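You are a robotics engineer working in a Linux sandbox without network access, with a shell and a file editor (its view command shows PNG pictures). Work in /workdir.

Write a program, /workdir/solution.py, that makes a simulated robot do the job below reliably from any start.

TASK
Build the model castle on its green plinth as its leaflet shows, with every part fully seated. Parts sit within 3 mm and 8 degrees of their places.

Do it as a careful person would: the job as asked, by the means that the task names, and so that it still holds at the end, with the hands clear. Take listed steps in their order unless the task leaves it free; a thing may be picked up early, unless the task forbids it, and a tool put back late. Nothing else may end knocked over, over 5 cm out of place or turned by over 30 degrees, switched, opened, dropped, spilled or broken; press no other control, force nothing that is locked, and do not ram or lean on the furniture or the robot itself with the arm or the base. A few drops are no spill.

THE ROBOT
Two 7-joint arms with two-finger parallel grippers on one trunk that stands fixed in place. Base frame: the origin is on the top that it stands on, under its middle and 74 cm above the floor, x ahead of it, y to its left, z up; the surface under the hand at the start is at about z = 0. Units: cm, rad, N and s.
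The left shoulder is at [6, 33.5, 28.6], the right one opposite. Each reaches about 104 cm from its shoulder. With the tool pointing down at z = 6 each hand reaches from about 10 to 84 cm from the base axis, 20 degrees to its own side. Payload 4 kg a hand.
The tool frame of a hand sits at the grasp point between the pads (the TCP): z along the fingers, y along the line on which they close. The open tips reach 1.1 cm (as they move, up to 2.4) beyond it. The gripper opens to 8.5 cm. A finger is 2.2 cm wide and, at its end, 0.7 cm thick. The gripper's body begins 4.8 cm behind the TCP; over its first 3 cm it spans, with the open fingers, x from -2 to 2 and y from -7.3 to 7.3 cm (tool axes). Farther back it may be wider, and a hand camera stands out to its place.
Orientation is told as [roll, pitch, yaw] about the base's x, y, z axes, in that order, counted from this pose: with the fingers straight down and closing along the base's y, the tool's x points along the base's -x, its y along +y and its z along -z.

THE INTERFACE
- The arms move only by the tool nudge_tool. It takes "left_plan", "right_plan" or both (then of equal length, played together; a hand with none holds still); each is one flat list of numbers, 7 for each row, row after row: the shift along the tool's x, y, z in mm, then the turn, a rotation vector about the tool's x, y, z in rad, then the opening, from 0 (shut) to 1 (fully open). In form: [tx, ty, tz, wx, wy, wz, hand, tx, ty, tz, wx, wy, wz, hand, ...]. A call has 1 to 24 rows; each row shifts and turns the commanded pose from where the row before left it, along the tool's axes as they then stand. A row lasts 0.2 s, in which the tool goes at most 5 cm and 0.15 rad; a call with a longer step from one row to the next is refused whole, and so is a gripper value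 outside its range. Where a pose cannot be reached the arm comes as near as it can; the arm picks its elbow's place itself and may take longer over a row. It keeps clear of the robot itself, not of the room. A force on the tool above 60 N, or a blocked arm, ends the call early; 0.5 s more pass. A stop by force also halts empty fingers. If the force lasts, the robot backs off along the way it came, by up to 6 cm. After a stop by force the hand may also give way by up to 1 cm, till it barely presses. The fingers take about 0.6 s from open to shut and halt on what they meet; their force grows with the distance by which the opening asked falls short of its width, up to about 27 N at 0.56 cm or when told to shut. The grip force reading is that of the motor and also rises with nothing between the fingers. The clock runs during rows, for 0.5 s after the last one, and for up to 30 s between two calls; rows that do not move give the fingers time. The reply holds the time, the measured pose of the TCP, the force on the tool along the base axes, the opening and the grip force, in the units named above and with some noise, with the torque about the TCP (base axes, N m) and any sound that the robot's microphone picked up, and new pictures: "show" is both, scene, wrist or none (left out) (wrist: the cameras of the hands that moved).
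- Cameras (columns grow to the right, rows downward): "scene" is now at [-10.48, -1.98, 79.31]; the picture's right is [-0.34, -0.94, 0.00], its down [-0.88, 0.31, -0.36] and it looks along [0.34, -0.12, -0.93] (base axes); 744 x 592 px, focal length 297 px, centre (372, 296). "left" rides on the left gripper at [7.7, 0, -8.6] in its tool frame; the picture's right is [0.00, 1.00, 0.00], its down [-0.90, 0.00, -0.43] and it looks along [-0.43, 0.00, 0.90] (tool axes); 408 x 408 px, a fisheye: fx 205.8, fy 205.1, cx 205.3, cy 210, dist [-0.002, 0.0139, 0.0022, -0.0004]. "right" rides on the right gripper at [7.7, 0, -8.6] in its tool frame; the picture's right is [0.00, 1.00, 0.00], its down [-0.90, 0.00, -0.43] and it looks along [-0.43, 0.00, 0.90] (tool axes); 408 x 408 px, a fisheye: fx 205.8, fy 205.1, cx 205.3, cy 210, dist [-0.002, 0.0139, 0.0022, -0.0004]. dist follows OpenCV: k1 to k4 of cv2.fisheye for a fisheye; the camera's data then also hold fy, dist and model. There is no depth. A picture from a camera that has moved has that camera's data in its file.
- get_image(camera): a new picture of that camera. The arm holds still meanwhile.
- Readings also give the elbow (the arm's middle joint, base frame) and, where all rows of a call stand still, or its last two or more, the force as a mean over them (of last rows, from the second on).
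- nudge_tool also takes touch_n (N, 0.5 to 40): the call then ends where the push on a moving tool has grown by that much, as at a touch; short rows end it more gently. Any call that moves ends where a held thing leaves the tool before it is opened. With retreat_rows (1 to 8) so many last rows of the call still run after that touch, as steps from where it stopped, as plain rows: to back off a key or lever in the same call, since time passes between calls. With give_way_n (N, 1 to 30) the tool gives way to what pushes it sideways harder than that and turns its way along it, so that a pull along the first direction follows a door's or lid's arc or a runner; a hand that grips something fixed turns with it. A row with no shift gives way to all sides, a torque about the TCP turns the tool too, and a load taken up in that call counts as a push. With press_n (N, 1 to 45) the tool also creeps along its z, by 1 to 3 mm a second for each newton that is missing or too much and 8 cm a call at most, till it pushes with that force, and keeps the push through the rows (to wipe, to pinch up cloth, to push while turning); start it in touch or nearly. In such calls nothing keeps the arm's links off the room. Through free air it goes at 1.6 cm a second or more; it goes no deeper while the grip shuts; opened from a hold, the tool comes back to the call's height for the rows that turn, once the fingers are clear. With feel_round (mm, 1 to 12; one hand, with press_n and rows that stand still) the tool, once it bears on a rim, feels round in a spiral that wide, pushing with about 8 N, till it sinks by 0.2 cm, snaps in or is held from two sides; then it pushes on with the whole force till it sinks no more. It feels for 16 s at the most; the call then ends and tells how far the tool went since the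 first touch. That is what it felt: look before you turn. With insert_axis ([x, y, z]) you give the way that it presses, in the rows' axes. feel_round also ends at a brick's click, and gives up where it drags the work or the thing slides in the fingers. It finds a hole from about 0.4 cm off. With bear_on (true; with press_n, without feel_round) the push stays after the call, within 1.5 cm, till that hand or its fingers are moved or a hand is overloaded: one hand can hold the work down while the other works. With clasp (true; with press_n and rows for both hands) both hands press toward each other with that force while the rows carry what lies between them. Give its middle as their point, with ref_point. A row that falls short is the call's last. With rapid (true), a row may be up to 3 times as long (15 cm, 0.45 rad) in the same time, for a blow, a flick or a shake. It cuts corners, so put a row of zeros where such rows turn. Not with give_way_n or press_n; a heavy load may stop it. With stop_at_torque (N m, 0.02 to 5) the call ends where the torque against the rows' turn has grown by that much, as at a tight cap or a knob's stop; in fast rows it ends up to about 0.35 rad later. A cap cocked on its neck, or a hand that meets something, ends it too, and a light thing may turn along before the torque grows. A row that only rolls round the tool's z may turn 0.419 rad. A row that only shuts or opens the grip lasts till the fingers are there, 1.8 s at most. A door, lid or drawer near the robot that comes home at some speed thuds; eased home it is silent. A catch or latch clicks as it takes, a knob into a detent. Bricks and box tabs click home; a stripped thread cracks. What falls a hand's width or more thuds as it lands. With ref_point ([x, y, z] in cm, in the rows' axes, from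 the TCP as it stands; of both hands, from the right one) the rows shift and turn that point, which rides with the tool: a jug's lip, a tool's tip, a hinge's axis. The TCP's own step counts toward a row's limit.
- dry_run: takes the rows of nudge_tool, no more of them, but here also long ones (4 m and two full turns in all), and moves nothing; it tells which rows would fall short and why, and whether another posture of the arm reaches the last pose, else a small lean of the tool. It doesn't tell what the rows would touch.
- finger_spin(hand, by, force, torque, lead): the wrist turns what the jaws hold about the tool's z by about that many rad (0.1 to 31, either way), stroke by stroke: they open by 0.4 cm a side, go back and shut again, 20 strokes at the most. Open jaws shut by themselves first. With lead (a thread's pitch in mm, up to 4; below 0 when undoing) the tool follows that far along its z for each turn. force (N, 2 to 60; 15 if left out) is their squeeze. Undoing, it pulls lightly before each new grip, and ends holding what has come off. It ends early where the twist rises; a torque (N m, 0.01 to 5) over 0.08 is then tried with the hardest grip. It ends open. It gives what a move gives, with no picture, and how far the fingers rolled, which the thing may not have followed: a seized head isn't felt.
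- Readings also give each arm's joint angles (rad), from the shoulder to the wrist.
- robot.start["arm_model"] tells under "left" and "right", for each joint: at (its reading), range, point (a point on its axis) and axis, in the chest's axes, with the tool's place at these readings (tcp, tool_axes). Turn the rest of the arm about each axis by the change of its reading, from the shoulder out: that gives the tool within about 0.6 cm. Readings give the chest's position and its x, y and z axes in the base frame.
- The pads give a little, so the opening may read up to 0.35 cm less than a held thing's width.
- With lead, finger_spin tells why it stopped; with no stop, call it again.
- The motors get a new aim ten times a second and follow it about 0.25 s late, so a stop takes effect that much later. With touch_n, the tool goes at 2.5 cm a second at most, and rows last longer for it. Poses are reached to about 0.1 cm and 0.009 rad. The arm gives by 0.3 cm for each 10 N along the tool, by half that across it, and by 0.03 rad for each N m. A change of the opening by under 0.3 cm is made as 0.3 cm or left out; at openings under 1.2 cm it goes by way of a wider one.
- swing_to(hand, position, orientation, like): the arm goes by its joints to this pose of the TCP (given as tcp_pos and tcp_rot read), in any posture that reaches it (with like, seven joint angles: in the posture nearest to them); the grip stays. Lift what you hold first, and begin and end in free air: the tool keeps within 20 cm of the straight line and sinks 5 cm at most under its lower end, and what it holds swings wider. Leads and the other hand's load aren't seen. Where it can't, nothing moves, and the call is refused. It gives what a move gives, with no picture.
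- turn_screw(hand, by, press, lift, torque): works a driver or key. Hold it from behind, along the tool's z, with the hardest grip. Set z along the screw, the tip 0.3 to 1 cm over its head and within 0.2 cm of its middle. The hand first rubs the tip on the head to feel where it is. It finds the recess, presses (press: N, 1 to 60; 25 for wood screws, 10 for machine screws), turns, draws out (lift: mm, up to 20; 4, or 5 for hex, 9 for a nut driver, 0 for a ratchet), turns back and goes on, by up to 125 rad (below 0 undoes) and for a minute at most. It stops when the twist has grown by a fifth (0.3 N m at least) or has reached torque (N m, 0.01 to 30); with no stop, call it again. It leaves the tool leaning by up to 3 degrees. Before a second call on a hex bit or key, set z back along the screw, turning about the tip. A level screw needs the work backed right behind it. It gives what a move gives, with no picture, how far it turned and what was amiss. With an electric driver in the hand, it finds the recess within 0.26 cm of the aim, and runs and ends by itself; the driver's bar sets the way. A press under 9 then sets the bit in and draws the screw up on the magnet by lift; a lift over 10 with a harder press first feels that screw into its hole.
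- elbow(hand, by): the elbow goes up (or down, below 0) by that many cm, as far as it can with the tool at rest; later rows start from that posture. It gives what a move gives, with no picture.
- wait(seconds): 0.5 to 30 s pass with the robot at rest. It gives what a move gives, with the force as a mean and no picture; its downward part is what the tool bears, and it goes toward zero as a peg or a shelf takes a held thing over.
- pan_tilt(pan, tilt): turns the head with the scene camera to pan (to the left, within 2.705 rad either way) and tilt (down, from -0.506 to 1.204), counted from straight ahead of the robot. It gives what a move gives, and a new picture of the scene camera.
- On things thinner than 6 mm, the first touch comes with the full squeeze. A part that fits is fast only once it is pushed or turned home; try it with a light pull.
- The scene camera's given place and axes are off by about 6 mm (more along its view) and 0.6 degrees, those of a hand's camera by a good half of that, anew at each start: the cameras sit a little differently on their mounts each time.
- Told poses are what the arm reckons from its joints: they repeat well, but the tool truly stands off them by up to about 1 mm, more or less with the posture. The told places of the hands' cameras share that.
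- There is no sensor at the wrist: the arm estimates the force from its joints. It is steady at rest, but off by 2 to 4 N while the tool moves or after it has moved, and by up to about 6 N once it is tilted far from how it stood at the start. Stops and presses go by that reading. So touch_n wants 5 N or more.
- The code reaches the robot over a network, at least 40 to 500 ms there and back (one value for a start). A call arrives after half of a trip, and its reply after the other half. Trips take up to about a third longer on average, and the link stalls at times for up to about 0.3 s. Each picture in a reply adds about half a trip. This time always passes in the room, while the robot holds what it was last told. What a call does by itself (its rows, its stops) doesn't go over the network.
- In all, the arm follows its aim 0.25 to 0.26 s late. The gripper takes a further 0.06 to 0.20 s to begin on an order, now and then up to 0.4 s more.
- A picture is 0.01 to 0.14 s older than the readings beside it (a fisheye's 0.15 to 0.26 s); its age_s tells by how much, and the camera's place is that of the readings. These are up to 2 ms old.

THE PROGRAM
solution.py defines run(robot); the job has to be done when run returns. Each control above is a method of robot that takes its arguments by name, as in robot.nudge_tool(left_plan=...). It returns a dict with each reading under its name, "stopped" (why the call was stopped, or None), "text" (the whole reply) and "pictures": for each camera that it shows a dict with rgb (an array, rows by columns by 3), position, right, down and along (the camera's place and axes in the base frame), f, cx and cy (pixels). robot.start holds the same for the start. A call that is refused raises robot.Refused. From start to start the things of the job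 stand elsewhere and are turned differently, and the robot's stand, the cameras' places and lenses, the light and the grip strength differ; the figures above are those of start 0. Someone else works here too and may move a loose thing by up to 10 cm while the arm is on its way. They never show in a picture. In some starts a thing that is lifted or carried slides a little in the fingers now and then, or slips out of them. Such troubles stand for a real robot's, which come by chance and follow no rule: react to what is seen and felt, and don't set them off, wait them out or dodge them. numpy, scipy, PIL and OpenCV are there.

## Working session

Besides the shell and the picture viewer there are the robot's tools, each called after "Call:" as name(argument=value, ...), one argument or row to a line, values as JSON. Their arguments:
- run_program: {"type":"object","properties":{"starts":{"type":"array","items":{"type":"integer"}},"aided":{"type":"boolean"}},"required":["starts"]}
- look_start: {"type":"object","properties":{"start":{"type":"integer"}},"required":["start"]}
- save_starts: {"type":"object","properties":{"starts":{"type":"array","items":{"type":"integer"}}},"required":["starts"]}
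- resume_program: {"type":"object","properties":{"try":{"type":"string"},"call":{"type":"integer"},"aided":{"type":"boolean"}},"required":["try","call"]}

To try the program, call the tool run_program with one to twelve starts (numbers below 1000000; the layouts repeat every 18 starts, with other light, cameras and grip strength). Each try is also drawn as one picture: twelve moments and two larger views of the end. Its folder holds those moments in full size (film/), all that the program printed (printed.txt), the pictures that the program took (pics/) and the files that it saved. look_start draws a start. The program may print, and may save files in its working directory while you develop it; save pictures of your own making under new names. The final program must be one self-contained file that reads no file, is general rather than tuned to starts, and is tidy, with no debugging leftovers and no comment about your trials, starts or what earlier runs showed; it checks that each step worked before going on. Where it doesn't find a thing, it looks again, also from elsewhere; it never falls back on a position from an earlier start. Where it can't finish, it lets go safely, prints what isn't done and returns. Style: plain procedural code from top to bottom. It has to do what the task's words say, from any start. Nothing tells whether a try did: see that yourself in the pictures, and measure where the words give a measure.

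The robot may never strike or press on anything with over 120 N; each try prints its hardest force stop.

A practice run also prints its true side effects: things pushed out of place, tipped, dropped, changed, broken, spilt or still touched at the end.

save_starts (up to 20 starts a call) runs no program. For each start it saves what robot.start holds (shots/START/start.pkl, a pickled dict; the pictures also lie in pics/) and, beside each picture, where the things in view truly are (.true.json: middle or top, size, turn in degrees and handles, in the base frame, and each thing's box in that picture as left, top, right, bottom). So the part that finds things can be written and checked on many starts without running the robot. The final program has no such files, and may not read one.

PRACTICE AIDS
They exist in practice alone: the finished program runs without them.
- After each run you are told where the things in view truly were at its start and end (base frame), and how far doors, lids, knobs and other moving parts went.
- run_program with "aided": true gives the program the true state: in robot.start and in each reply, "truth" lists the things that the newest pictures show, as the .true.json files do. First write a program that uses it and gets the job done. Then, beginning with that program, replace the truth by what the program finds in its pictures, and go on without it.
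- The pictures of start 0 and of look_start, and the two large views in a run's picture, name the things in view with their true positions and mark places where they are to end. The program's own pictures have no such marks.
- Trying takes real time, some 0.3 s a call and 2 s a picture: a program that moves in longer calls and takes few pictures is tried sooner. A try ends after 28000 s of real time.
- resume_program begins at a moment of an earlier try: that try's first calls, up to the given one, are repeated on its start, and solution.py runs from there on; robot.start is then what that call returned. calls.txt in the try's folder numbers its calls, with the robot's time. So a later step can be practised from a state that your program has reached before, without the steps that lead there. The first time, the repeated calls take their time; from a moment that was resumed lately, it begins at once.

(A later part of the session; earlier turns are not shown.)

```bash
cd /workdir && cat src/60_planning.py; sed -n 50,68p src/40_arm.py
```

```text
# ---------------------------------------------------------------- choosing grips

STAND_OFF = 5.0  # how far back along its fingers a hand waits before and after a grip
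PLAY = 1.6  # how much wider than a part the fingers open to take it
LET_GO = 0.7  # and to leave it


def grips(shape):
    """Ways to hold a shape, the firm ones first: the tool's pose in the shape's frame and the width."""
    found = []
    for rank, (axis, width) in enumerate(shape.pinches):
        closing = np.eye(3)[axis]
        a, b = np.delete(np.eye(3), axis, 0)
        middle = np.array([0, 0, width / 2 if axis == Z else shape.middle[2]])
        steps = np.arange(-90, 91)[:, None] * 0.1
        face = (middle + (steps * a)[:, None] + steps * b).reshape(-1, 3)
        face = face[np.logical_and(*[inside(shape.solids, face + closing * s * (width / 2 - 0.01)) for s in (1, -1)])]
        boxes = hand_boxes(width + 0.2)
        for angle in np.arange(24 // (shape.turns if axis == Z else 1)) * np.pi / 12:
            for y in (closing, -closing)[:2 if axis == Z or shape.turns == 1 else 1]:
                z = np.cos(angle) * a + np.sin(angle) * b
                x = np.cross(y, z)
                across, along = (face - face.mean(0)) @ x, (face - face.mean(0)) @ z
                for side, depth in product((0, 0.7, -0.7, 1.5, -1.5, 4, -4, 7, -7), (0.22, 0.5, 0.75, 1.1, 1.6, 2.3, 3.1)):
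                    under = abs(across - side) < 1.1
                    tip = along[under].min(initial=99) + depth
                    pressed = under & (along < tip)
                    if (pressed & (abs(across - side) < 0.85)).sum() < 15:
                        continue
                    pose = frame(x, y, z, face.mean(0) + side * x + (tip - tip_reach(width)) * z)
                    lever, spot = np.sqrt(face[pressed].var(0).sum()), face[pressed].mean(0)
                    cost = (0.1 * rank + 0.1 / min(lever, 0.85) + 0.15 / min(depth, 2.3) + 0.04 * norm(spot - middle)
                            + 0.2 * abs(across[pressed].mean() - side))
                    if box_gap(boxes, pose, shape.skin) > 0.05:
                        found.append(Record(pose=pose, width=width, depth=depth, cost=cost))
    return sorted(found, key=lambda grip: grip.cost)


def grips_for(part):
    """A part's grips; a flag that has fallen over can also be held by its pole with the pads level."""
    shape = part.shape
    if part.name != "flag" or part.pose[2, 2] > 0.9:
        return shape.grips
    level = turn(z=np.arctan2(-part.pose[2, 0], part.pose[2, 1]))
    rolled = [Record(**{**vars(grip), "pose": level @ grip.pose}) for grip in shape.grips]
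    return shape.grips + [grip for grip in rolled if box_gap(hand_boxes(grip.width + 0.2), grip.pose, shape.skin) > 0.05]


def symmetries(shape):
    return [turn(z=2 * np.pi * k / shape.turns) for k in range(shape.turns)]


def slant(pose):
    """How far a tool's fingers are from pointing straight down."""
    return np.arccos(np.clip(-pose[2, 2], -1, 1))


def access(hand, part):
    """A test of whether a hand can come to a pose, open or shut there and leave, with the other one parked."""
    other = OTHER[hand]
    points = np.vstack([room_points([part]), arm_points(other, posture_at(other, PARKED_JOINTS), bare=True)])
    tree, known = cKDTree(points), {}

    def works(pose, width, wider, margin):
        boxes = hand_boxes(width, wider)
        back, lifted = pose @ shift(z=-STAND_OFF), shift(z=STAND_OFF) @ pose
        key = tuple(np.round(pose[:3] / (0.05, 0.05, 0.05, 4)).ravel())
        if key not in known:
            known[key] = Record(near=points[tree.query_ball_point(apply(pose, (0, 0, -10)), 20)], reached=None)
        if known[key].reached is False or ground_gap(boxes, pose) < np.interp(margin, (0.15, 0.35), (-0.15, 0.15)):
            return False
        if any(box_gap(boxes, p, known[key].near) < margin for p in (pose, pose @ shift(z=-2), back, lifted)):
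            return False
        if known[key].reached is None:
            known[key].reached = not (dead_end(hand, back) or dead_end(hand, lifted)) and bool(
                reach(hand, back, tree, (pose, lifted)))
        return known[key].reached

    return works


def seat_of(step):
    """Where the part of a step belongs."""
    _, base, place, _ = STEPS[step]
    return (S.plinth if base is None else S.built[base].pose) @ place


def placing(works, part, step, grip, steepest, margins=(0.8, 0.2)):
    """The turn in which a part in this grip can be lowered into its seat, or None."""
    if slant(grip.pose) > steepest:
        return None
    for margin in margins:
        for spin in symmetries(part.shape):
            if works(seat_of(step) @ spin @ grip.pose, grip.width, grip.width + LET_GO, margin):
                return spin
    return None


def free_spots(part, hanging=UPRIGHT):
    """Poses in which a part, tilted as it hangs, could be put on level ground with room all round, the best first."""
    poses = [resting(part.shape, frame(*hanging[:3, :3].T, np.zeros(3)), k * np.pi / 4) for k in range(8)]
    body = apply(poses[0], part.shape.skin)
    plot = np.unique(box_points(np.array([np.c_[body.min(0) - 1, body.max(0) + 1]]), 1.8) * (1, 1, 0), axis=0)
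    spots = np.array([on_table(u, v, 0) for u in np.arange(-44, 45, 2) for v in np.arange(-16, 21, 2)])
    plots = spots[:, None, None] + [apply(turn(z=k * np.pi / 4), plot) for k in range(8)]
    points = room_points([part])
    room = cKDTree(points[(points[:, 2] > BOARD_TOP) & (points[:, 2] < 20), :2]).query(plots[..., :2])[0].min(2)
    room[np.ptp(ground(plots), axis=2) > 0] = 0
    shoulders = np.min([norm(spots - (6, SIDE[hand] * 33, 0)) for hand in HANDS], 0)
    cost = 0.05 * norm(spots - S.plinth[:3, 3]) - np.minimum(room.max(1), 6) - 0.4 * np.minimum(shoulders, 27)
    chosen = []
    for k in np.argsort(cost):
        if room[k].max() > 1 and all(norm(spots[k] - spots[other]) > 7 for other in chosen):
            chosen.append(k)
    return [shift(*spots[k] + UP * ground(spots[k])) @ pose
            for k in chosen[:6] for pose, gap in zip(poses, room[k]) if gap > 1]


def setting_down(works, spots, grip):
    """One of the poses in which a part in this grip can be stood on the table, or None."""
    if slant(grip.pose) < 1.15:
        for pose in spots:
            if works(pose @ grip.pose, grip.width, grip.width + PLAY, 0.8):
                return pose
    return None


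def hands_apart(giving, taking):
    """Whether two hands can hold a part in these grips at once, the second coming and the first leaving."""
    if giving.pose[:3, 2] @ taking.pose[:3, 2] > 0.3:
        return False
    points = apply(giving.pose, box_points(hand_boxes(giving.width, giving.width + LET_GO), 0.6))
    boxes = hand_boxes(taking.width, taking.width + PLAY)
    leaving, coming = -giving.pose[:3, 2], taking.pose[:3, 2]
    return all(box_gap(boxes, taking.pose, points + way * far) > 0.4
               for way, far in ((coming, 0), (coming, 1.5), (coming, 3), (leaving, 1.5), (leaving, 3)))


def meeting(part, holds):
    """A pose in free air at which both hands can hold a part, each with its tool as holds tells; or None."""
    points = room_points([part])
    tree = cKDTree(points)
    square = turn(*swing(unit(holds["right"][:3, 2] - holds["left"][:3, 2]), np.eye(3)[1]))
    beside = S.plinth[1, 3] - np.copysign(17, S.plinth[1, 3])
    for spot, yaw in product([(32, beside, 22), (32, 0, 30)], (0, 0.4, -0.4)):
        poses = [shift(*spot) @ turn(z=yaw) @ turn(y=k * np.pi / 6) @ square @ shift(*-part.shape.middle) for k in range(12)]
        for pose in sorted(poses, key=lambda pose: sum(slant(pose @ hold) - (pose @ hold)[2, 0] / 3 for hold in holds.values())):
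            arms = {}
            for hand, hold in holds.items():
                at, back = pose @ hold, pose @ hold @ shift(z=-STAND_OFF)
                if slant(at) < 1.8 and box_gap(hand_boxes(FULL_OPENING), at, points) > 2.5:
                    arms[hand] = not (dead_end(hand, at) or dead_end(hand, back)) and reach(hand, at, tree, [back])
            if len(arms) == 2 and all(arms.values()):
                return pose
    return None


def handing_over(hand, part, giving, receiving):
    """The other hand's grip and the pose at which it can take over a part in this grip, or None."""
    tries = 0
    for grip in receiving:
        for spin in symmetries(part.shape)[::max(part.shape.turns // 8, 1)]:
            taking = Record(pose=spin @ grip.pose, width=grip.width)
            if tries < 8 and hands_apart(giving, taking):
                tries += 1
                pose = meeting(part, {hand: giving.pose, OTHER[hand]: taking.pose})
                if pose is not None:
                    return taking, pose
    return None


def ways_on(part, step):
    """What can be done with a part once it is held, from the best to the last resort.

    Each way is an action and a test that gives, for a hand and a grip, what the action needs, or None.
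    """
    works, spots = {hand: access(hand, part) for hand in HANDS}, free_spots(part)
    stands = part.name not in HOLDERS

    def place(steepest):
        margins = (0.8, 0.2, 0.0) if holder_of(part) else (0.8, 0.2)
        return lambda hand, grip: placing(works[hand], part, step, grip, steepest, margins)

    def set_down(hand, grip):
        return setting_down(works[hand], spots, grip) if stands else None

    @cache
    def receiving(hand, straight):
        good = (g for g in part.shape.grips if (slant(g.pose) < 0.1) == straight and slant(g.pose) < 1.1
                and (placing(works[hand], part, step, g, 0.6) is not None or set_down(hand, g) is not None))
        return list(islice(good, 6 if straight else 40))

    def hand_over(straight):
        return lambda hand, grip: handing_over(hand, part, grip, receiving(OTHER[hand], straight))

    return works, [("place", place(0.3)), ("set down", set_down), ("place", place(0.9)),
                   ("hand over", hand_over(True)), ("hand over", hand_over(False))]


def plan_pick(part, step, at_hand=None):
    """The hand and the grip to take a part with, so that it can be brought on to its seat; or None."""
    works, ways = ways_on(part, step)
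    picks = []
    for hand, grip, spin in product(HANDS, grips_for(part), symmetries(part.shape)):
        pose = part.pose @ spin @ grip.pose
        if slant(pose) < 1.15:
            far = norm(pose[:2, 3] - (6, SIDE[hand] * 33))
            cost = grip.cost + 0.3 * slant(pose) + 0.6 * slant(grip.pose) + 0.003 * abs(far - 40) - 0.15 * (hand == at_hand)
            picks += [Record(hand=hand, grip=grip, spin=spin, pose=pose, play=play, margin=margin, cost=cost + extra)
                      for play, margin, extra in ((PLAY, 0.6, 0), (1.0, 0.35, 0.2), (0.7, 0.15, 1.0))]
    picks.sort(key=lambda pick: pick.cost)
    anyhow = [("lay aside", lambda hand, grip: True)]
    for last_resort, choices in ((False, ways), (True, ways), (False, anyhow), (True, anyhow)):
        for action, test in choices:
            dead_ends = set()
            for pick in picks:
                key, width = (pick.hand, id(pick.grip)), pick.grip.width
                if key in dead_ends or (pick.margin < 0.2 or pick.grip.cost > 1.0) != last_resort:
                    continue
                if action in ("place", "set down") and slant(pick.grip.pose) > 1.15:
                    continue
                if works[pick.hand](pick.pose, width, min(width + pick.play, FULL_OPENING), pick.margin):
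                    if test(pick.hand, pick.grip) is not None:
                        return Record(hand=pick.hand, spin=pick.spin, pose=pick.grip.pose, width=width,
                                      depth=pick.grip.depth, play=pick.play, margin=pick.margin, action=action,
                                      cost=pick.grip.cost + (choices is anyhow))
                    dead_ends.add(key)
    return None
def tip_reach(width):
    """How far the finger tips stand beyond the TCP at an opening."""
    return np.sqrt(5.715 ** 2 - (width / 2 - 0.49) ** 2) - 3.25


def hand_boxes(width, wider=None):
    """The hand as boxes (x, y and z ranges, tool frame); the fingers sweep from width to wider."""
    wider = wider or width
    near, far, tip, short = width / 2, wider / 2, tip_reach(width), tip_reach(wider)
    finger = [[(-1.1, 1.1), (near, far + 0.7), (short - 3.75, tip)],
              [(-0.8, 0.8), (near + 0.7, far + 1.35), (short - 3.75, tip - 0.55)],
              [(-1.5, 1.5), (near + 0.1, far + 3.1), (-4.8, tip - 3.95)],
              [(-1.0, 1.0), (near + 1.0, min(far + 5.0, 7.3)), (-4.8, tip - 5.7)]]
    mirrored = [[x, (-y[1], -y[0]), z] for x, y, z in finger]
    body = [[(-2.0, 2.0), (-6.2 - far / 4, 6.2 + far / 4), (-9.3, -4.8)],
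            [(-3.8, 3.8), (-4.0, 4.0), (-20.0, -7.5)],
            [(3.8, 10.0), (-2.2, 2.2), (-13.5, -7.5)]]
    return np.array(finger + mirrored + body)
```

```bash
cd /workdir && sed -n 1,270p src/70_handling.py
```

```text
# ---------------------------------------------------------------- keeping track of the parts

def loose_parts():
    return [p for p in S.parts if not any(p is q for q in (*S.built.values(), *S.held.values()))]


def holder_of(part):
    return next((hand for hand in HANDS if S.held[hand] is part), None)


def lose(part, where):
    part.pose, part.last_seen, part.views, part.searches = None, where, [], 0
    S.disturbed = True


def note_holder(part):
    """Where a part that can't stand alone is seen standing, there is its holder."""
    for holder in S.holders:
        if holder.part is part and abs(part.pose[2, 2]) > 0.9:
            foot = apply(part.pose, UP * part.shape.middle[2]) * (1, 1, 0)
            holder.pose = shift(*foot + UP * ground(foot)) @ turn(z=np.arctan2(part.pose[1, 0], part.pose[0, 0]))


def things_near(point, without):
    """The shapes and poses of what may hide something at a point."""
    return [(p.shape, p.pose) for p in S.parts + S.holders
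            if p is not without and p.pose is not None and norm(centre(p) - point) < 14]


def views_round(hand, point, count=3, turn_by=0.0, out=11.0, height=23.0):
    """Close views of a point from several sides."""
    park(OTHER[hand])
    views, toward = [], np.arctan2(*(tool(hand)[:2, 3] - point[:2])[::-1]) + turn_by
    for k in range(count):
        for aside, far, up in ((0, out, 0), (0.6, out, 0), (-0.6, out, 0), (0, 4, 2), (0, out, 7)):
            angle = toward + 2 * np.pi * k / count + aside
            eye = np.r_[point[:2] + far * np.array([np.cos(angle), np.sin(angle)]), height + up]
            view = look_from(hand, eye, point)
            if view:
                views.append(view)
                break
    return views


def recheck(views, point):
    """Fits the loose parts round a point anew; one that the views don't confirm counts as lost."""
    for part in loose_parts():
        if part.pose is not None and norm(centre(part) - point) < 15:
            seen, others = nearest_views(views, centre(part), 7), things_near(centre(part), part)
            if len(seen) >= 2:
                again = Record(**vars(part))
                best_fit(again, [part.pose], seen, others)
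                rate(again, seen, others)
                dbg('recheck', part.name, part.rating, again.rating, again.support, centre(again) - centre(part), truth_error(part))
                if again.rating < 0.72 * min(part.rating, 0.7):
                    lose(part, centre(part))
                elif norm(centre(again) - centre(part)) > 0.3:
                    part.pose, part.views = again.pose, []


def least_rating(part):
    """How well a part has to fit the views; one that has long been looked for gets the benefit of the doubt."""
    return FAIR_RATING if part.searches < 4 else LEAST_RATING


def adopt(lost, found, views):
    """Gives lost parts the poses of those that were found; a doubtful find only tells where to look."""
    for find in sorted(found, key=lambda find: -find.rating):
        part = next(p for p in lost if p.pose is None and p.name == find.name)
        if find.rating > least_rating(part):
            part.pose, part.rating, part.support = find.pose, find.rating, find.support
            part.views = nearest_views(views, centre(part), 4)
            note_holder(part)
        elif part.last_seen is None:
            part.last_seen = centre(find)


def on_seat(part, step, views):
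    """What the views show of a part on or about the seat of a step."""
    seat = seat_of(step)
    find, others = Record(name=part.name, shape=part.shape), things_near(seat[:3, 3], part)
    fit = fit_about(part.shape, seat, views, others)
    find.pose, find.support = fit.pose, fit.support
    rate(find, views, others)
    return find


def hand_near(point):
    return HANDS[int(point[1] < 0)]


def look_closer(find, views, known):
    """The best fit of a doubtful find in close views, which are added to the others."""
    spot = centre(find) * (1, 1, 0)
    close = views_round(hand_near(spot), spot, 4)
    if len(close) < 4:
        close += views_round(OTHER[hand_near(spot)], spot, 4, 0.8)
    close, views[:] = close + nearest_views(views, spot, 3), views + close
    better = find_parts({find.name: 1}, close, spot[:2] - 12, (24, 24), known)
    dbg('closer', find.name, find.rating, spot, [(f.rating, centre(f), truth_error(f)) for f in better])
    return better


def find_lost(part, step):
    """Looks for a part whose place is unknown: where it was last seen, then all over the table."""
    part.searches += 1
    if part.searches <= 2 and part.last_seen is not None:
        spot = part.last_seen * (1, 1, 0)
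        hand = hand_near(spot) if part.searches == 1 else OTHER[hand_near(spot)]
        views = views_round(hand, spot, 5, part.searches, height=26)
        recheck(views, spot)
        corner, size = spot[:2] - 20, (40, 40)
    else:
        views = view_table(offset=(-3, 7)[part.searches % 2])
        corner, size = S.table[:2, 3] - TABLE_SIZE[::-1] / 2, TABLE_SIZE[::-1]
    lost, known = [p for p in loose_parts() if p.pose is None], [p for p in S.parts if p.pose is not None]
    found = find_parts(Counter(p.name for p in lost), views, corner, size, known) if views else []
    if part.name == STEPS[step][0] and not any(find.name == part.name and find.rating > GOOD_RATING for find in found):
        seated = on_seat(part, step, views)
        dbg('on seat', seated.rating, seated.support)
        if seated.rating > max([0.5] + [find.rating for find in found if find.name == part.name]):
            found = [seated] + [find for find in found if find.name != part.name]
    for find in [find for find in found if find.rating < FAIR_RATING + 0.05]:
        found = [other for other in found if other is not find]
        found += look_closer(find, views, known + found)
    dbg('search', part.searches, [(f.name, f.rating, centre(f), truth_error(f)) for f in found])
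    adopt(lost, found, views)


def inspect(hand, part):
    """Looks closely at a part and at what stands round it."""
    middle = centre(part)
    views = views_round(hand, middle)
    recheck(views, middle)
    if part.pose is not None:
        part.views = views + part.views[:4]
        polish(part, part.views, things_near(middle, part))
        at_rest = settled(part.shape, part.pose)
        if distance(part.shape, part.pose, at_rest) < (0.4 if -0.35 < hovering(part.shape, part.pose) < 0 else 0.25):
            part.pose = at_rest
        note_holder(part)
        dbg('inspected', part.name, len(views), part.rating, part.support, centre(part) - middle, truth_error(part))
        if part.rating < least_rating(part) - 0.02:
            lose(part, middle)


# ---------------------------------------------------------------- taking and leaving

# How a part may have slid between the pads: along the tool's x and z, and turned about its y.
SMALL_SLIDES = [(0, 0, 0), (0.5, 0, 0), (-0.5, 0, 0), (0, 0.5, 0), (0, 1.0, 0), (0, -0.4, 0), (0, 0, 0.17), (0, 0, -0.17)]
LONG_SLIDES = list(product([0], np.arange(0, 3.1, 0.6), (0, 0.2, -0.2)))
LOOSE_HOLD = (0.3, 0.04, 0.3, 0.006, 0.1, 0.008), (6, 5, 4, 3, 2, 2)


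def fit_hold(hand, views, start, slides, spread, reaches):
    """Fits a held part, which the pads leave free to slide and to turn about their axis, from poses near start."""
    part, at = S.held[hand], tool(hand)
    others = things_near(centre(part), part)
    fits = [fit_pose(part.shape, at @ shift(x=x, z=z) @ turn(y=angle) @ inv(at) @ start, views, spread, reaches, others,
                     axes=at[:3, :3]) for x, z, angle in slides]
    return max(fits, key=lambda fit: fit.support + 0.3 * coloured(part.shape, fit.pose, views, others))


def by_pole(hand, view, *ranges):
    """A held flag's pose: where a view best shows its red pole and the pole's end.

    The ranges tell how far it may have moved along the tool's x, y and z, and turned about its y.
    """
    at, red = tool(hand), redness(view.smooth)
    moves = np.array(list(product(*ranges)))
    poses = np.tile(np.eye(4), (len(moves), 1, 1))
    poses[:, :3, :3], poses[:, :3, 3] = Rotation.from_rotvec(moves[:, 3:] * (0, 1, 0)).as_matrix(), moves[:, :3]
    poses = at @ poses @ S.held[hand].as_taken
    tips, axes = poses[:, :3, 3], poses[:, :3, 2]
    across = np.cross(axes, unit(tips - camera_pose(view)[:3, 3]))
    sine = norm(across)[:, None]
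    pole, end = tips + axes * np.arange(0.2, 3, 0.3)[:, None, None], tips - axes * 0.14 * np.sqrt(sine ** -2 - 1)
    middle, left, right = (sample(red, project(view, pole + unit(across) * aside)).sum(0) for aside in (0, 0.4, -0.4))
    within, beyond = (sample(red, project(view, end + axes / sine * along)) for along in (0.2, -0.2))
    return poses[np.argmax(((2 * middle - left - right) / 8 + within - beyond) / (1 + moves[:, 0] ** 2))]


def refine_hold(hand, view):
    """Corrects a held part's place by the hand's own view, which tells little about depth and tilt.

    Tells whether the part looks as if it had slid.
    """
    part, at = S.held[hand], tool(hand)
    part.pose = at @ part.as_taken
    if part.name == "flag":
        part.pose = by_pole(hand, view, np.arange(-0.8, 0.81, 0.02), np.arange(-0.14, 0.15, 0.02), [0], [0])
        part.in_hand = inv(at) @ part.pose
        dbg('hold flag', part.in_hand[:3, 3] - part.as_taken[:3, 3], truth_error(part), show=(view, [(part.shape, part.pose)]))
        return True
    near = fit_hold(hand, [view], part.pose, [(0, 0, 0)], (0.1, 0.04, 0.015, 0.004, 0.015, 0.005), (4, 3, 2, 2))
    free = fit_hold(hand, [view], part.pose, SMALL_SLIDES + LONG_SLIDES[9::3], *LOOSE_HOLD)
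    apart = np.median(norm(project(view, apply(free.pose, part.shape.skin)) - project(view, apply(near.pose, part.shape.skin))))
    dbg('hold', part.name, near.support, free.support, apart, (inv(at) @ near.pose)[:3, 3] - part.as_taken[:3, 3], truth_error(part, near.pose), show=(view, [(part.shape, near.pose), (part.shape, free.pose)]))
    part.pose, part.in_hand = near.pose, inv(at) @ near.pose
    return apart > 2 and free.support > 1.25 * near.support


def agreement(part, pose, views):
    """How well the views confirm a part's pose, each with the small error that its camera may have."""
    others = things_near(centre(part), part)
    fits = [fit_pose(part.shape, pose, [view], [0.1] * 3 + [0.006] * 3, (4, 3, 2), others) for view in views]
    return np.mean([fit.support for fit in fits])


def measure_hold(hand, views):
    """Finds a held part by views from both hands; tells how far it has slid."""
    part, at = S.held[hand], tool(hand)
    part.pose = at @ part.as_taken
    if part.name == "flag" and abs(part.pose[:3, 2] @ at[:3, 2]) > 0.6 and part.pose[2, 2] > 0.9:
        pose = by_pole(hand, views[-1], np.arange(-1, 1.01, 0.05), [0], np.arange(-0.6, 2.8, 0.08), np.arange(-0.3, 0.31, 0.02))
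        sure = True
    else:
        pose = part.pose
        for slides in (SMALL_SLIDES + LONG_SLIDES[3:], SMALL_SLIDES, SMALL_SLIDES):
            pose = fit_hold(hand, views, pose, slides, *LOOSE_HOLD).pose
        sure = agreement(part, pose, views) > max(1.1 * agreement(part, part.pose, views), 0.3)
    slid = distance(part.shape, pose, part.pose)
    dbg('measured', slid, agreement(part, pose, views), agreement(part, part.pose, views), truth_error(part), truth_error(part, pose), show=(views[-1], [(part.shape, part.pose), (part.shape, pose)]))
    slid *= sure and slid > (0.2 if part.failures else 0.45)
    if slid:
        dbg('SLID', slid)
        part.pose, part.as_taken = pose, inv(at) @ pose
        part.grip = Record(pose=inv(part.as_taken), width=opening(hand))
    part.in_hand = part.as_taken
    return slid


def side_view(hand):
    """A view of a held part from the other hand, as nearly along the line between the pads as can be; or None."""
    at, target = tool(hand), centre(S.held[hand])
    toward = unit((6, -SIDE[hand] * 33, target[2]) - target)
    ways = [unit(np.array([np.cos(a), np.sin(a), rise])) for a in np.arange(16) * np.pi / 8 for rise in (0.45, 0.8)]
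    for way in sorted(ways, key=lambda way: -abs(way @ at[:3, 1]) - 0.3 * way @ toward):
        sight = np.linspace(target + 3 * way, target + 20 * way, 18)
        if abs(way @ at[:3, 1]) > 0.45 and box_gap(hand_boxes(opening(hand))[-3:], at, sight) > 1:
            view = look_from(OTHER[hand], sight[-1], target)
            if view:
                return view
    return None


def feel_toward(hand, goal, step=0.2):
    """Moves slowly till the tool meets something; tells how far it stayed short of the goal."""
    play(hand, line(S.command[hand], goal, step=step), touch_n=6)
    return norm(tool(hand)[:3, 3] - goal[:3, 3])


def close_on(hand, part, grip, to_ground=False):
    """Goes from the stand-off to a grip on a part, or on till the tips all but touch the ground, and shuts the fingers."""
    start, goal = S.command[hand], part.pose @ grip.pose
    move(hand, goal @ shift(z=-STAND_OFF * 0.8))
    short = feel_toward(hand, goal, step=0.45)
    if short < 0.35:
        if to_ground:
            feel_toward(hand, goal @ shift(z=0.6), step=0.1)
            dbg('ground', (inv(goal) @ tool(hand))[:3, 3], S.reading[hand + '_force'], bool(S.reading['stopped']))
            move(hand, S.command[hand] @ shift(z=tip_reach(opening(hand)) - tip_reach(grip.width) - 0.04))
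        set_fingers(hand, 0)
    dbg('closed', short, bool(S.reading['stopped']), opening(hand), grip.width, S.reading[hand + '_force'])
    if short >= 0.35 or abs(opening(hand) - grip.width + 0.05) > min(0.4, grip.width * 0.3):
        set_fingers(hand, max(grip.width + LET_GO, opening(hand) + 0.4))
        move(hand, start, step=1.5)
        raise Trouble(f"the {hand} hand did not get hold of the {part.name}")
```

```bash
cd /workdir && sed -n 271,530p src/70_handling.py
```

```text
    off = inv(tool(hand)) @ goal
    part.in_hand = part.as_taken = shift(x=off[0, 3], z=off[2, 3]) @ turn(y=rotvec(off)[1]) @ inv(grip.pose)
    S.held[hand], part.grip, part.views, part.failures = part, grip, [], 0


def take(part, pick):
    """Picks a part up."""
    part.pose = part.pose @ pick.spin
    hand, goal = pick.hand, part.pose @ pick.pose
    park(OTHER[hand])
    set_fingers(hand, pick.width + pick.play)
    travel(hand, goal @ shift(z=-STAND_OFF), [goal, shift(z=STAND_OFF) @ goal], margin=min(pick.margin, 1.0))
    view, others = photograph(hand), things_near(centre(part), part)
    now = fit_pose(part.shape, part.pose, [view], (0.15, 0.15, 0.01, 0.005, 0.005, 0.03), (6, 4, 3, 2), others)
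    colour = coloured(part.shape, now.pose, [view], others)
    dbg('before grip', now.support, colour, apply(now.pose, part.shape.middle) - centre(part), truth_error(part, now.pose), show=(view, [(part.shape, now.pose)]))
    if now.support + 0.3 * colour < 0.75 * min(part.rating, 0.7) or distance(part.shape, now.pose, part.pose) > 0.5:
        part.views = []
        raise Trouble(f"the {part.name} is not where it was seen")
    part.pose = by_pennant(part, now.pose, [view])
    try:
        close_on(hand, part, pick, to_ground=pick.depth < 0.6 and ground_gap(hand_boxes(pick.width), goal) < 0.35)
    except Trouble:
        lose(part, centre(part))
        S.dead_ends.append((hand, goal @ shift(z=-STAND_OFF)))
        raise
    move(hand, shift(z=STAND_OFF) @ S.command[hand], step=1.0)


def let_go(hand, wider):
    """Opens the fingers and draws them back."""
    set_fingers(hand, opening(hand) + wider)
    S.held[hand] = None
    move(hand, S.command[hand] @ shift(z=-STAND_OFF), step=1.5)


def carry_over(hand, part, pose, height):
    """Brings a held part to some height over a pose."""
    park(OTHER[hand])
    goal = pose @ inv(part.in_hand)
    travel(hand, shift(z=height) @ goal, [goal, goal @ shift(z=-STAND_OFF)], margin=1.0)


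def set_down(hand, part, pose):
    """Sets a held part on the table."""
    carry_over(hand, part, pose, STAND_OFF)
    feel_toward(hand, shift(z=-0.6) @ pose @ inv(part.in_hand), step=0.3)
    part.pose = settled(part.shape, tool(hand) @ part.in_hand)
    let_go(hand, PLAY)


def lay_aside(hand):
    """Puts a held part down on a free spot just as it hangs, with the tool pointing down."""
    part = S.held[hand]
    for pose in free_spots(part, turn(y=np.pi) @ part.in_hand):
        at = pose @ inv(part.in_hand)
        at = shift(z=max(0.3 - ground_gap(hand_boxes(opening(hand)), at), 0)) @ at
        if find_route(hand, shift(z=STAND_OFF) @ at, [at], margin=1.0, tidy=False):
            return set_down(hand, part, at @ part.in_hand)
    go_home(hand)
    raise Trouble(f"there is no room for the {part.name}")


def hand_over(giver, part, grip, pose):
    """Passes a held part to the other hand."""
    taker = OTHER[giver]
    park(taker)
    goal = pose @ inv(part.in_hand)
    travel(giver, goal, [goal @ shift(z=-STAND_OFF)])
    part.pose = tool(giver) @ part.in_hand
    goal = part.pose @ grip.pose
    set_fingers(taker, grip.width + PLAY)
    travel(taker, goal @ shift(z=-STAND_OFF), [goal], margin=0.4)
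    views = [photograph(giver), photograph(taker)]
    measure_hold(giver, views)
    part.pose = fit_pose(part.shape, part.pose, views, (0.15, 0.15, 0.15, 0.02, 0.02, 0.02), (4, 3, 2)).pose
    dbg('offered', truth_error(part), show=(views[1], [(part.shape, part.pose)]))
    close_on(taker, part, grip)
    let_go(giver, LET_GO)
    park(giver)


def recover():
    """After a mishap: backs the hands away from whatever they are near."""
    S.command = {hand: tool(hand) for hand in HANDS}
    for hand in sorted(HANDS, key=lambda hand: S.held[hand] is not None):
        at = tool(hand)
        if box_gap(hand_boxes(opening(hand)), at, obstacles(hand)) < 2.5 or at[2, 3] < 14:
            back = shift(z=STAND_OFF) @ at if S.held[hand] else at @ shift(z=-STAND_OFF)
            if feel_toward(hand, back, step=0.5) > 3:  # a push that eases is felt as a touch, too
                feel_toward(hand, back, step=0.5)


# ---------------------------------------------------------------- seating a part

SEATED = 0.14  # how far over its seat a part may seem to be when it is down
DROPS_IN = {"portcullis": 2.0, "flag": 0.6}  # heights from which deep seats take their parts for sure
FIRST_SEARCH = (0, 0, 0.12, -0.12)  # along the tool's x, where the pads leave a part free
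WIDER_SEARCH = (0, 0.09, -0.09, 0.18, -0.18, 0.27, -0.27, 0.36, -0.36)


def fit_plinth(views):
    return fit_pose(PLINTH, S.plinth, views, (0.2, 0.2, 0.015, 0.0005, 0.0005, 0.006), (6, 4, 3, 2),
                    things_near(S.plinth[:3, 3], None))


def sight_plinth(views):
    """Fits the plinth anew, and tells whether it stands as it did. The board is loose; all on it goes with it."""
    fit = fit_plinth(views)
    rough = find_plinth(views) if fit.support < 0.36 and views else None
    if rough is not None:
        wide = fit_pose(PLINTH, rough, views, (1, 1, 0.015, 0.0005, 0.0005, 0.05), (12, 9, 6, 4, 3, 2))
        fit = wide if wide.support > 1.2 * fit.support else fit
    drift, pushed = fit.pose @ inv(S.plinth), distance(PLINTH, fit.pose, S.plinth) > 0.7
    dbg('plinth', fit.support, fit.pose[:3, 3] - S.plinth[:3, 3], 1000 * rotvec(drift)[2], 'PUSHED' * bool(pushed))
    if fit.support > 0.25:
        on_board = [p for p in loose_parts() + S.holders if pushed and p.pose is not None and ground(centre(p)) > 0]
        for thing in [*S.built.values(), *on_board]:
            thing.pose, thing.views = drift @ thing.pose, []
        S.plinth = fit.pose
    return fit.support > 0.25 and not pushed


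def sight_seat(hand, step, from_aside=False):
    """Finds the held part and its seat in one view, so that the camera's errors are the same for both.

    Where the part may have slid, the other hand takes a second view.
    """
    view, below, part = photograph(hand), STEPS[step][1], S.held[hand]
    in_question = refine_hold(hand, view)
    if not sight_plinth([view]):
        S.disturbed = True
        raise Trouble("the plinth is not where it was seen")
    if below is not None:
        base = S.built[below]
        fit = fit_pose(base.shape, base.pose, [view], (0.05, 0.05, 0.015, 0.002, 0.002, 0.004), (3, 2, 2),
                       things_near(centre(base), base), prior=seat_of(below))
        dbg('base', fit.support, apply(fit.pose, base.shape.middle) - apply(seat_of(below), base.shape.middle))
        base.pose = fit.pose
    second = side_view(hand) if from_aside and (in_question or part.failures or part.name in HOLDERS) else None
    if second:
        second.told = S.plinth @ inv(fit_plinth([second]).pose) @ second.told
        play(OTHER[hand], second.way_back)
        slid = measure_hold(hand, [view, second])
        part.failures += 2 * (slid > 0.8)
        if slid > 0.5:
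            raise Trouble(f"the {part.name} has slid in the {hand} hand")


def feel_in(hand, part, step, spin):
    """Feels for the seat with a held part that hangs over it; tells at what height it is in, or None."""
    _, below, _, depth = STEPS[step]

    def aim(height, aside=(0, 0)):
        return shift(*tool(hand)[:2, :2] @ aside, height) @ seat_of(step) @ spin @ inv(part.in_hand)

    def press(**options):
        play(hand, [S.command[hand]] * 3, press_n=12, insert_axis=(-tool(hand)[2, :3]).tolist(), **options)

    def over_seat():
        return apply(inv(seat_of(step)), (tool(hand) @ part.in_hand)[:3, 3])[2]

    move(hand, aim(over_seat()))
    if feel_toward(hand, aim(depth + 0.7), step=0.5) > 0.4:
        return None
    for attempt, along in enumerate(WIDER_SEARCH if part.failures else FIRST_SEARCH):
        aside = along, 0.05 * np.sin(2.4 * (attempt + part.failures)) * bool(along)
        sight_seat(hand, step)
        move(hand, aim(over_seat() - 0.35, aside))
        feel_toward(hand, aim(-0.3, aside), step=0.15)
        dbg('touch', attempt, apply(inv(seat_of(step)), (tool(hand) @ part.in_hand)[:3, 3]), S.reading[hand + '_force'], bool(S.reading['stopped']), truth_error(part, None, step))
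        if over_seat() > depth + 0.35:
            return None
        if over_seat() > SEATED:
            press()
            dbg('pressed', over_seat(), S.reading[hand + '_force'], truth_error(part, None, step))
        if over_seat() > depth - 0.15 and below is None and attempt % 3 == 2:
            press(feel_round=2)
            dbg('felt', over_seat(), bool(S.reading['stopped']), truth_error(part, None, step))
        height = over_seat()
        if height < DROPS_IN.get(part.name, min(0.43 * depth, 0.4)):
            return height
        if height > depth - 0.15:  # it stands on the rim, which tells how far it sticks out of the fingers
            part.in_hand = part.as_taken = inv(tool(hand)) @ shift(z=depth - height) @ tool(hand) @ part.as_taken
        move(hand, shift(z=depth + 0.7 - over_seat()) @ S.command[hand], step=0.5)
    return None


def insert(hand, part, step, spin):
    """Lowers a held part into its seat, aiming by the hand's camera and by touch."""
    skyline = max([PLINTH_TOP + 1] + [apply(p.pose, p.shape.skin)[:, 2].max() for p in S.built.values()])
    carry_over(hand, part, seat_of(step) @ spin, skyline + SAG + 1.5 - seat_of(step)[2, 3])
    hover = S.command[hand][2, 3]
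    sight_seat(hand, step, from_aside=True)
    height = feel_in(hand, part, step, spin)
    if height is None:
        part.failures += 1
        S.disturbed |= part.failures == 2
        move(hand, shift(z=hover - S.command[hand][2, 3]) @ S.command[hand], step=1.0)
        raise Trouble(f"the {part.name} does not go in")
    part.pose, S.built[step] = seat_of(step), part
    let_go(hand, LET_GO)
    if height > SEATED or astray(step, [photograph(hand)]) is not None:
        check_castle(hand, [step])


def fit_about(shape, seat, views, others):
    """The best fit of a part that may have come to rest over its seat, beside it or askew."""
    starts = [seat, shift(z=0.6) @ seat] + [seat @ shift(z=0.3) @ turn(*lean) for lean in np.vstack([np.eye(3), -np.eye(3)]) * 0.12]
    spread = (0.08, 0.08, 0.3, 0.05, 0.05, 0.05)
    if len(views) > 2:
        spread = (0.3, 0.3, 0.3, 0.1, 0.1, 0.1)
        starts += [seat @ shift(*aside, 0.5) for aside in ((0.8, 0), (-0.8, 0), (0, 0.8), (0, -0.8))]
    return max((fit_pose(shape, start, views, spread, (5, 4, 3, 2), others) for start in starts), key=lambda fit: fit.support)


def astray(step, views):
    """Where the views show the part of a step if that is not its seat; else None."""
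    part, seat = S.built[step], seat_of(step)
    others = things_near(centre(part), part)
    seated = fit_pose(part.shape, seat, views, (0.05, 0.05, 0.02, 0.004, 0.004, 0.01), (3, 2, 2), others)
    free = fit_about(part.shape, seat, views, others)
    at_middle, anywhere, least = (0.35, 0.44, 0.27) if len(views) > 2 else (0.28, 0.52, 0.2)
    off = norm(apply(free.pose, part.shape.middle) - apply(seat, part.shape.middle))
    moved = off > at_middle or distance(part.shape, free.pose, seat) > anywhere
    pennant = by_pennant(part, free.pose, views)
    twist = abs(rotvec(inv(seat) @ pennant)[2]) if part.shape.turns == 1 else 0
    dbg('seat', step, len(views), seated.support, free.support, off, distance(part.shape, free.pose, seat), coloured(part.shape, seat, views, others), twist, truth_error(part, None, step), show=(views[0], [(part.shape, seated.pose), (part.shape, free.pose)]))
    if seated.support < least or twist > 0.12 or moved and free.support > 1.1 * seated.support:
        return pennant
    return None


def unbuild(step):
    """Counts the part of a step, and all that rests on it, as loose again."""
    part = S.built.pop(step)
    part.views = []
    for later in list(S.built):
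        if later in S.built and STEPS[later][1] == step:
            unbuild(later)


def check_castle(hand, steps):
    """Looks at the castle from all round; parts that are not in their seats count as loose again.

    A part that bears another is partly hidden, and is in its seat if that one is.
    """
    views = views_round(hand, S.plinth[:3, 3] + 3 * UP, 4, out=14, height=27)
    if len(views) < 3:
        views += views_round(OTHER[hand], S.plinth[:3, 3] + 3 * UP, 4, out=14, height=27)
    sight_plinth(views)
    S.disturbed = False
    for step in sorted(steps, reverse=True):
        hidden = any(later > step and STEPS[later][1] in (step, STEPS[step][1] or -1) for later in S.built)
        pose = None if hidden or step not in S.built else astray(step, views)
        if pose is not None:
            dbg('UNSEATED', step)
            print(f"the {STEPS[step][0]} is not in its seat")
            S.built[step].pose = pose
            unbuild(step)
```

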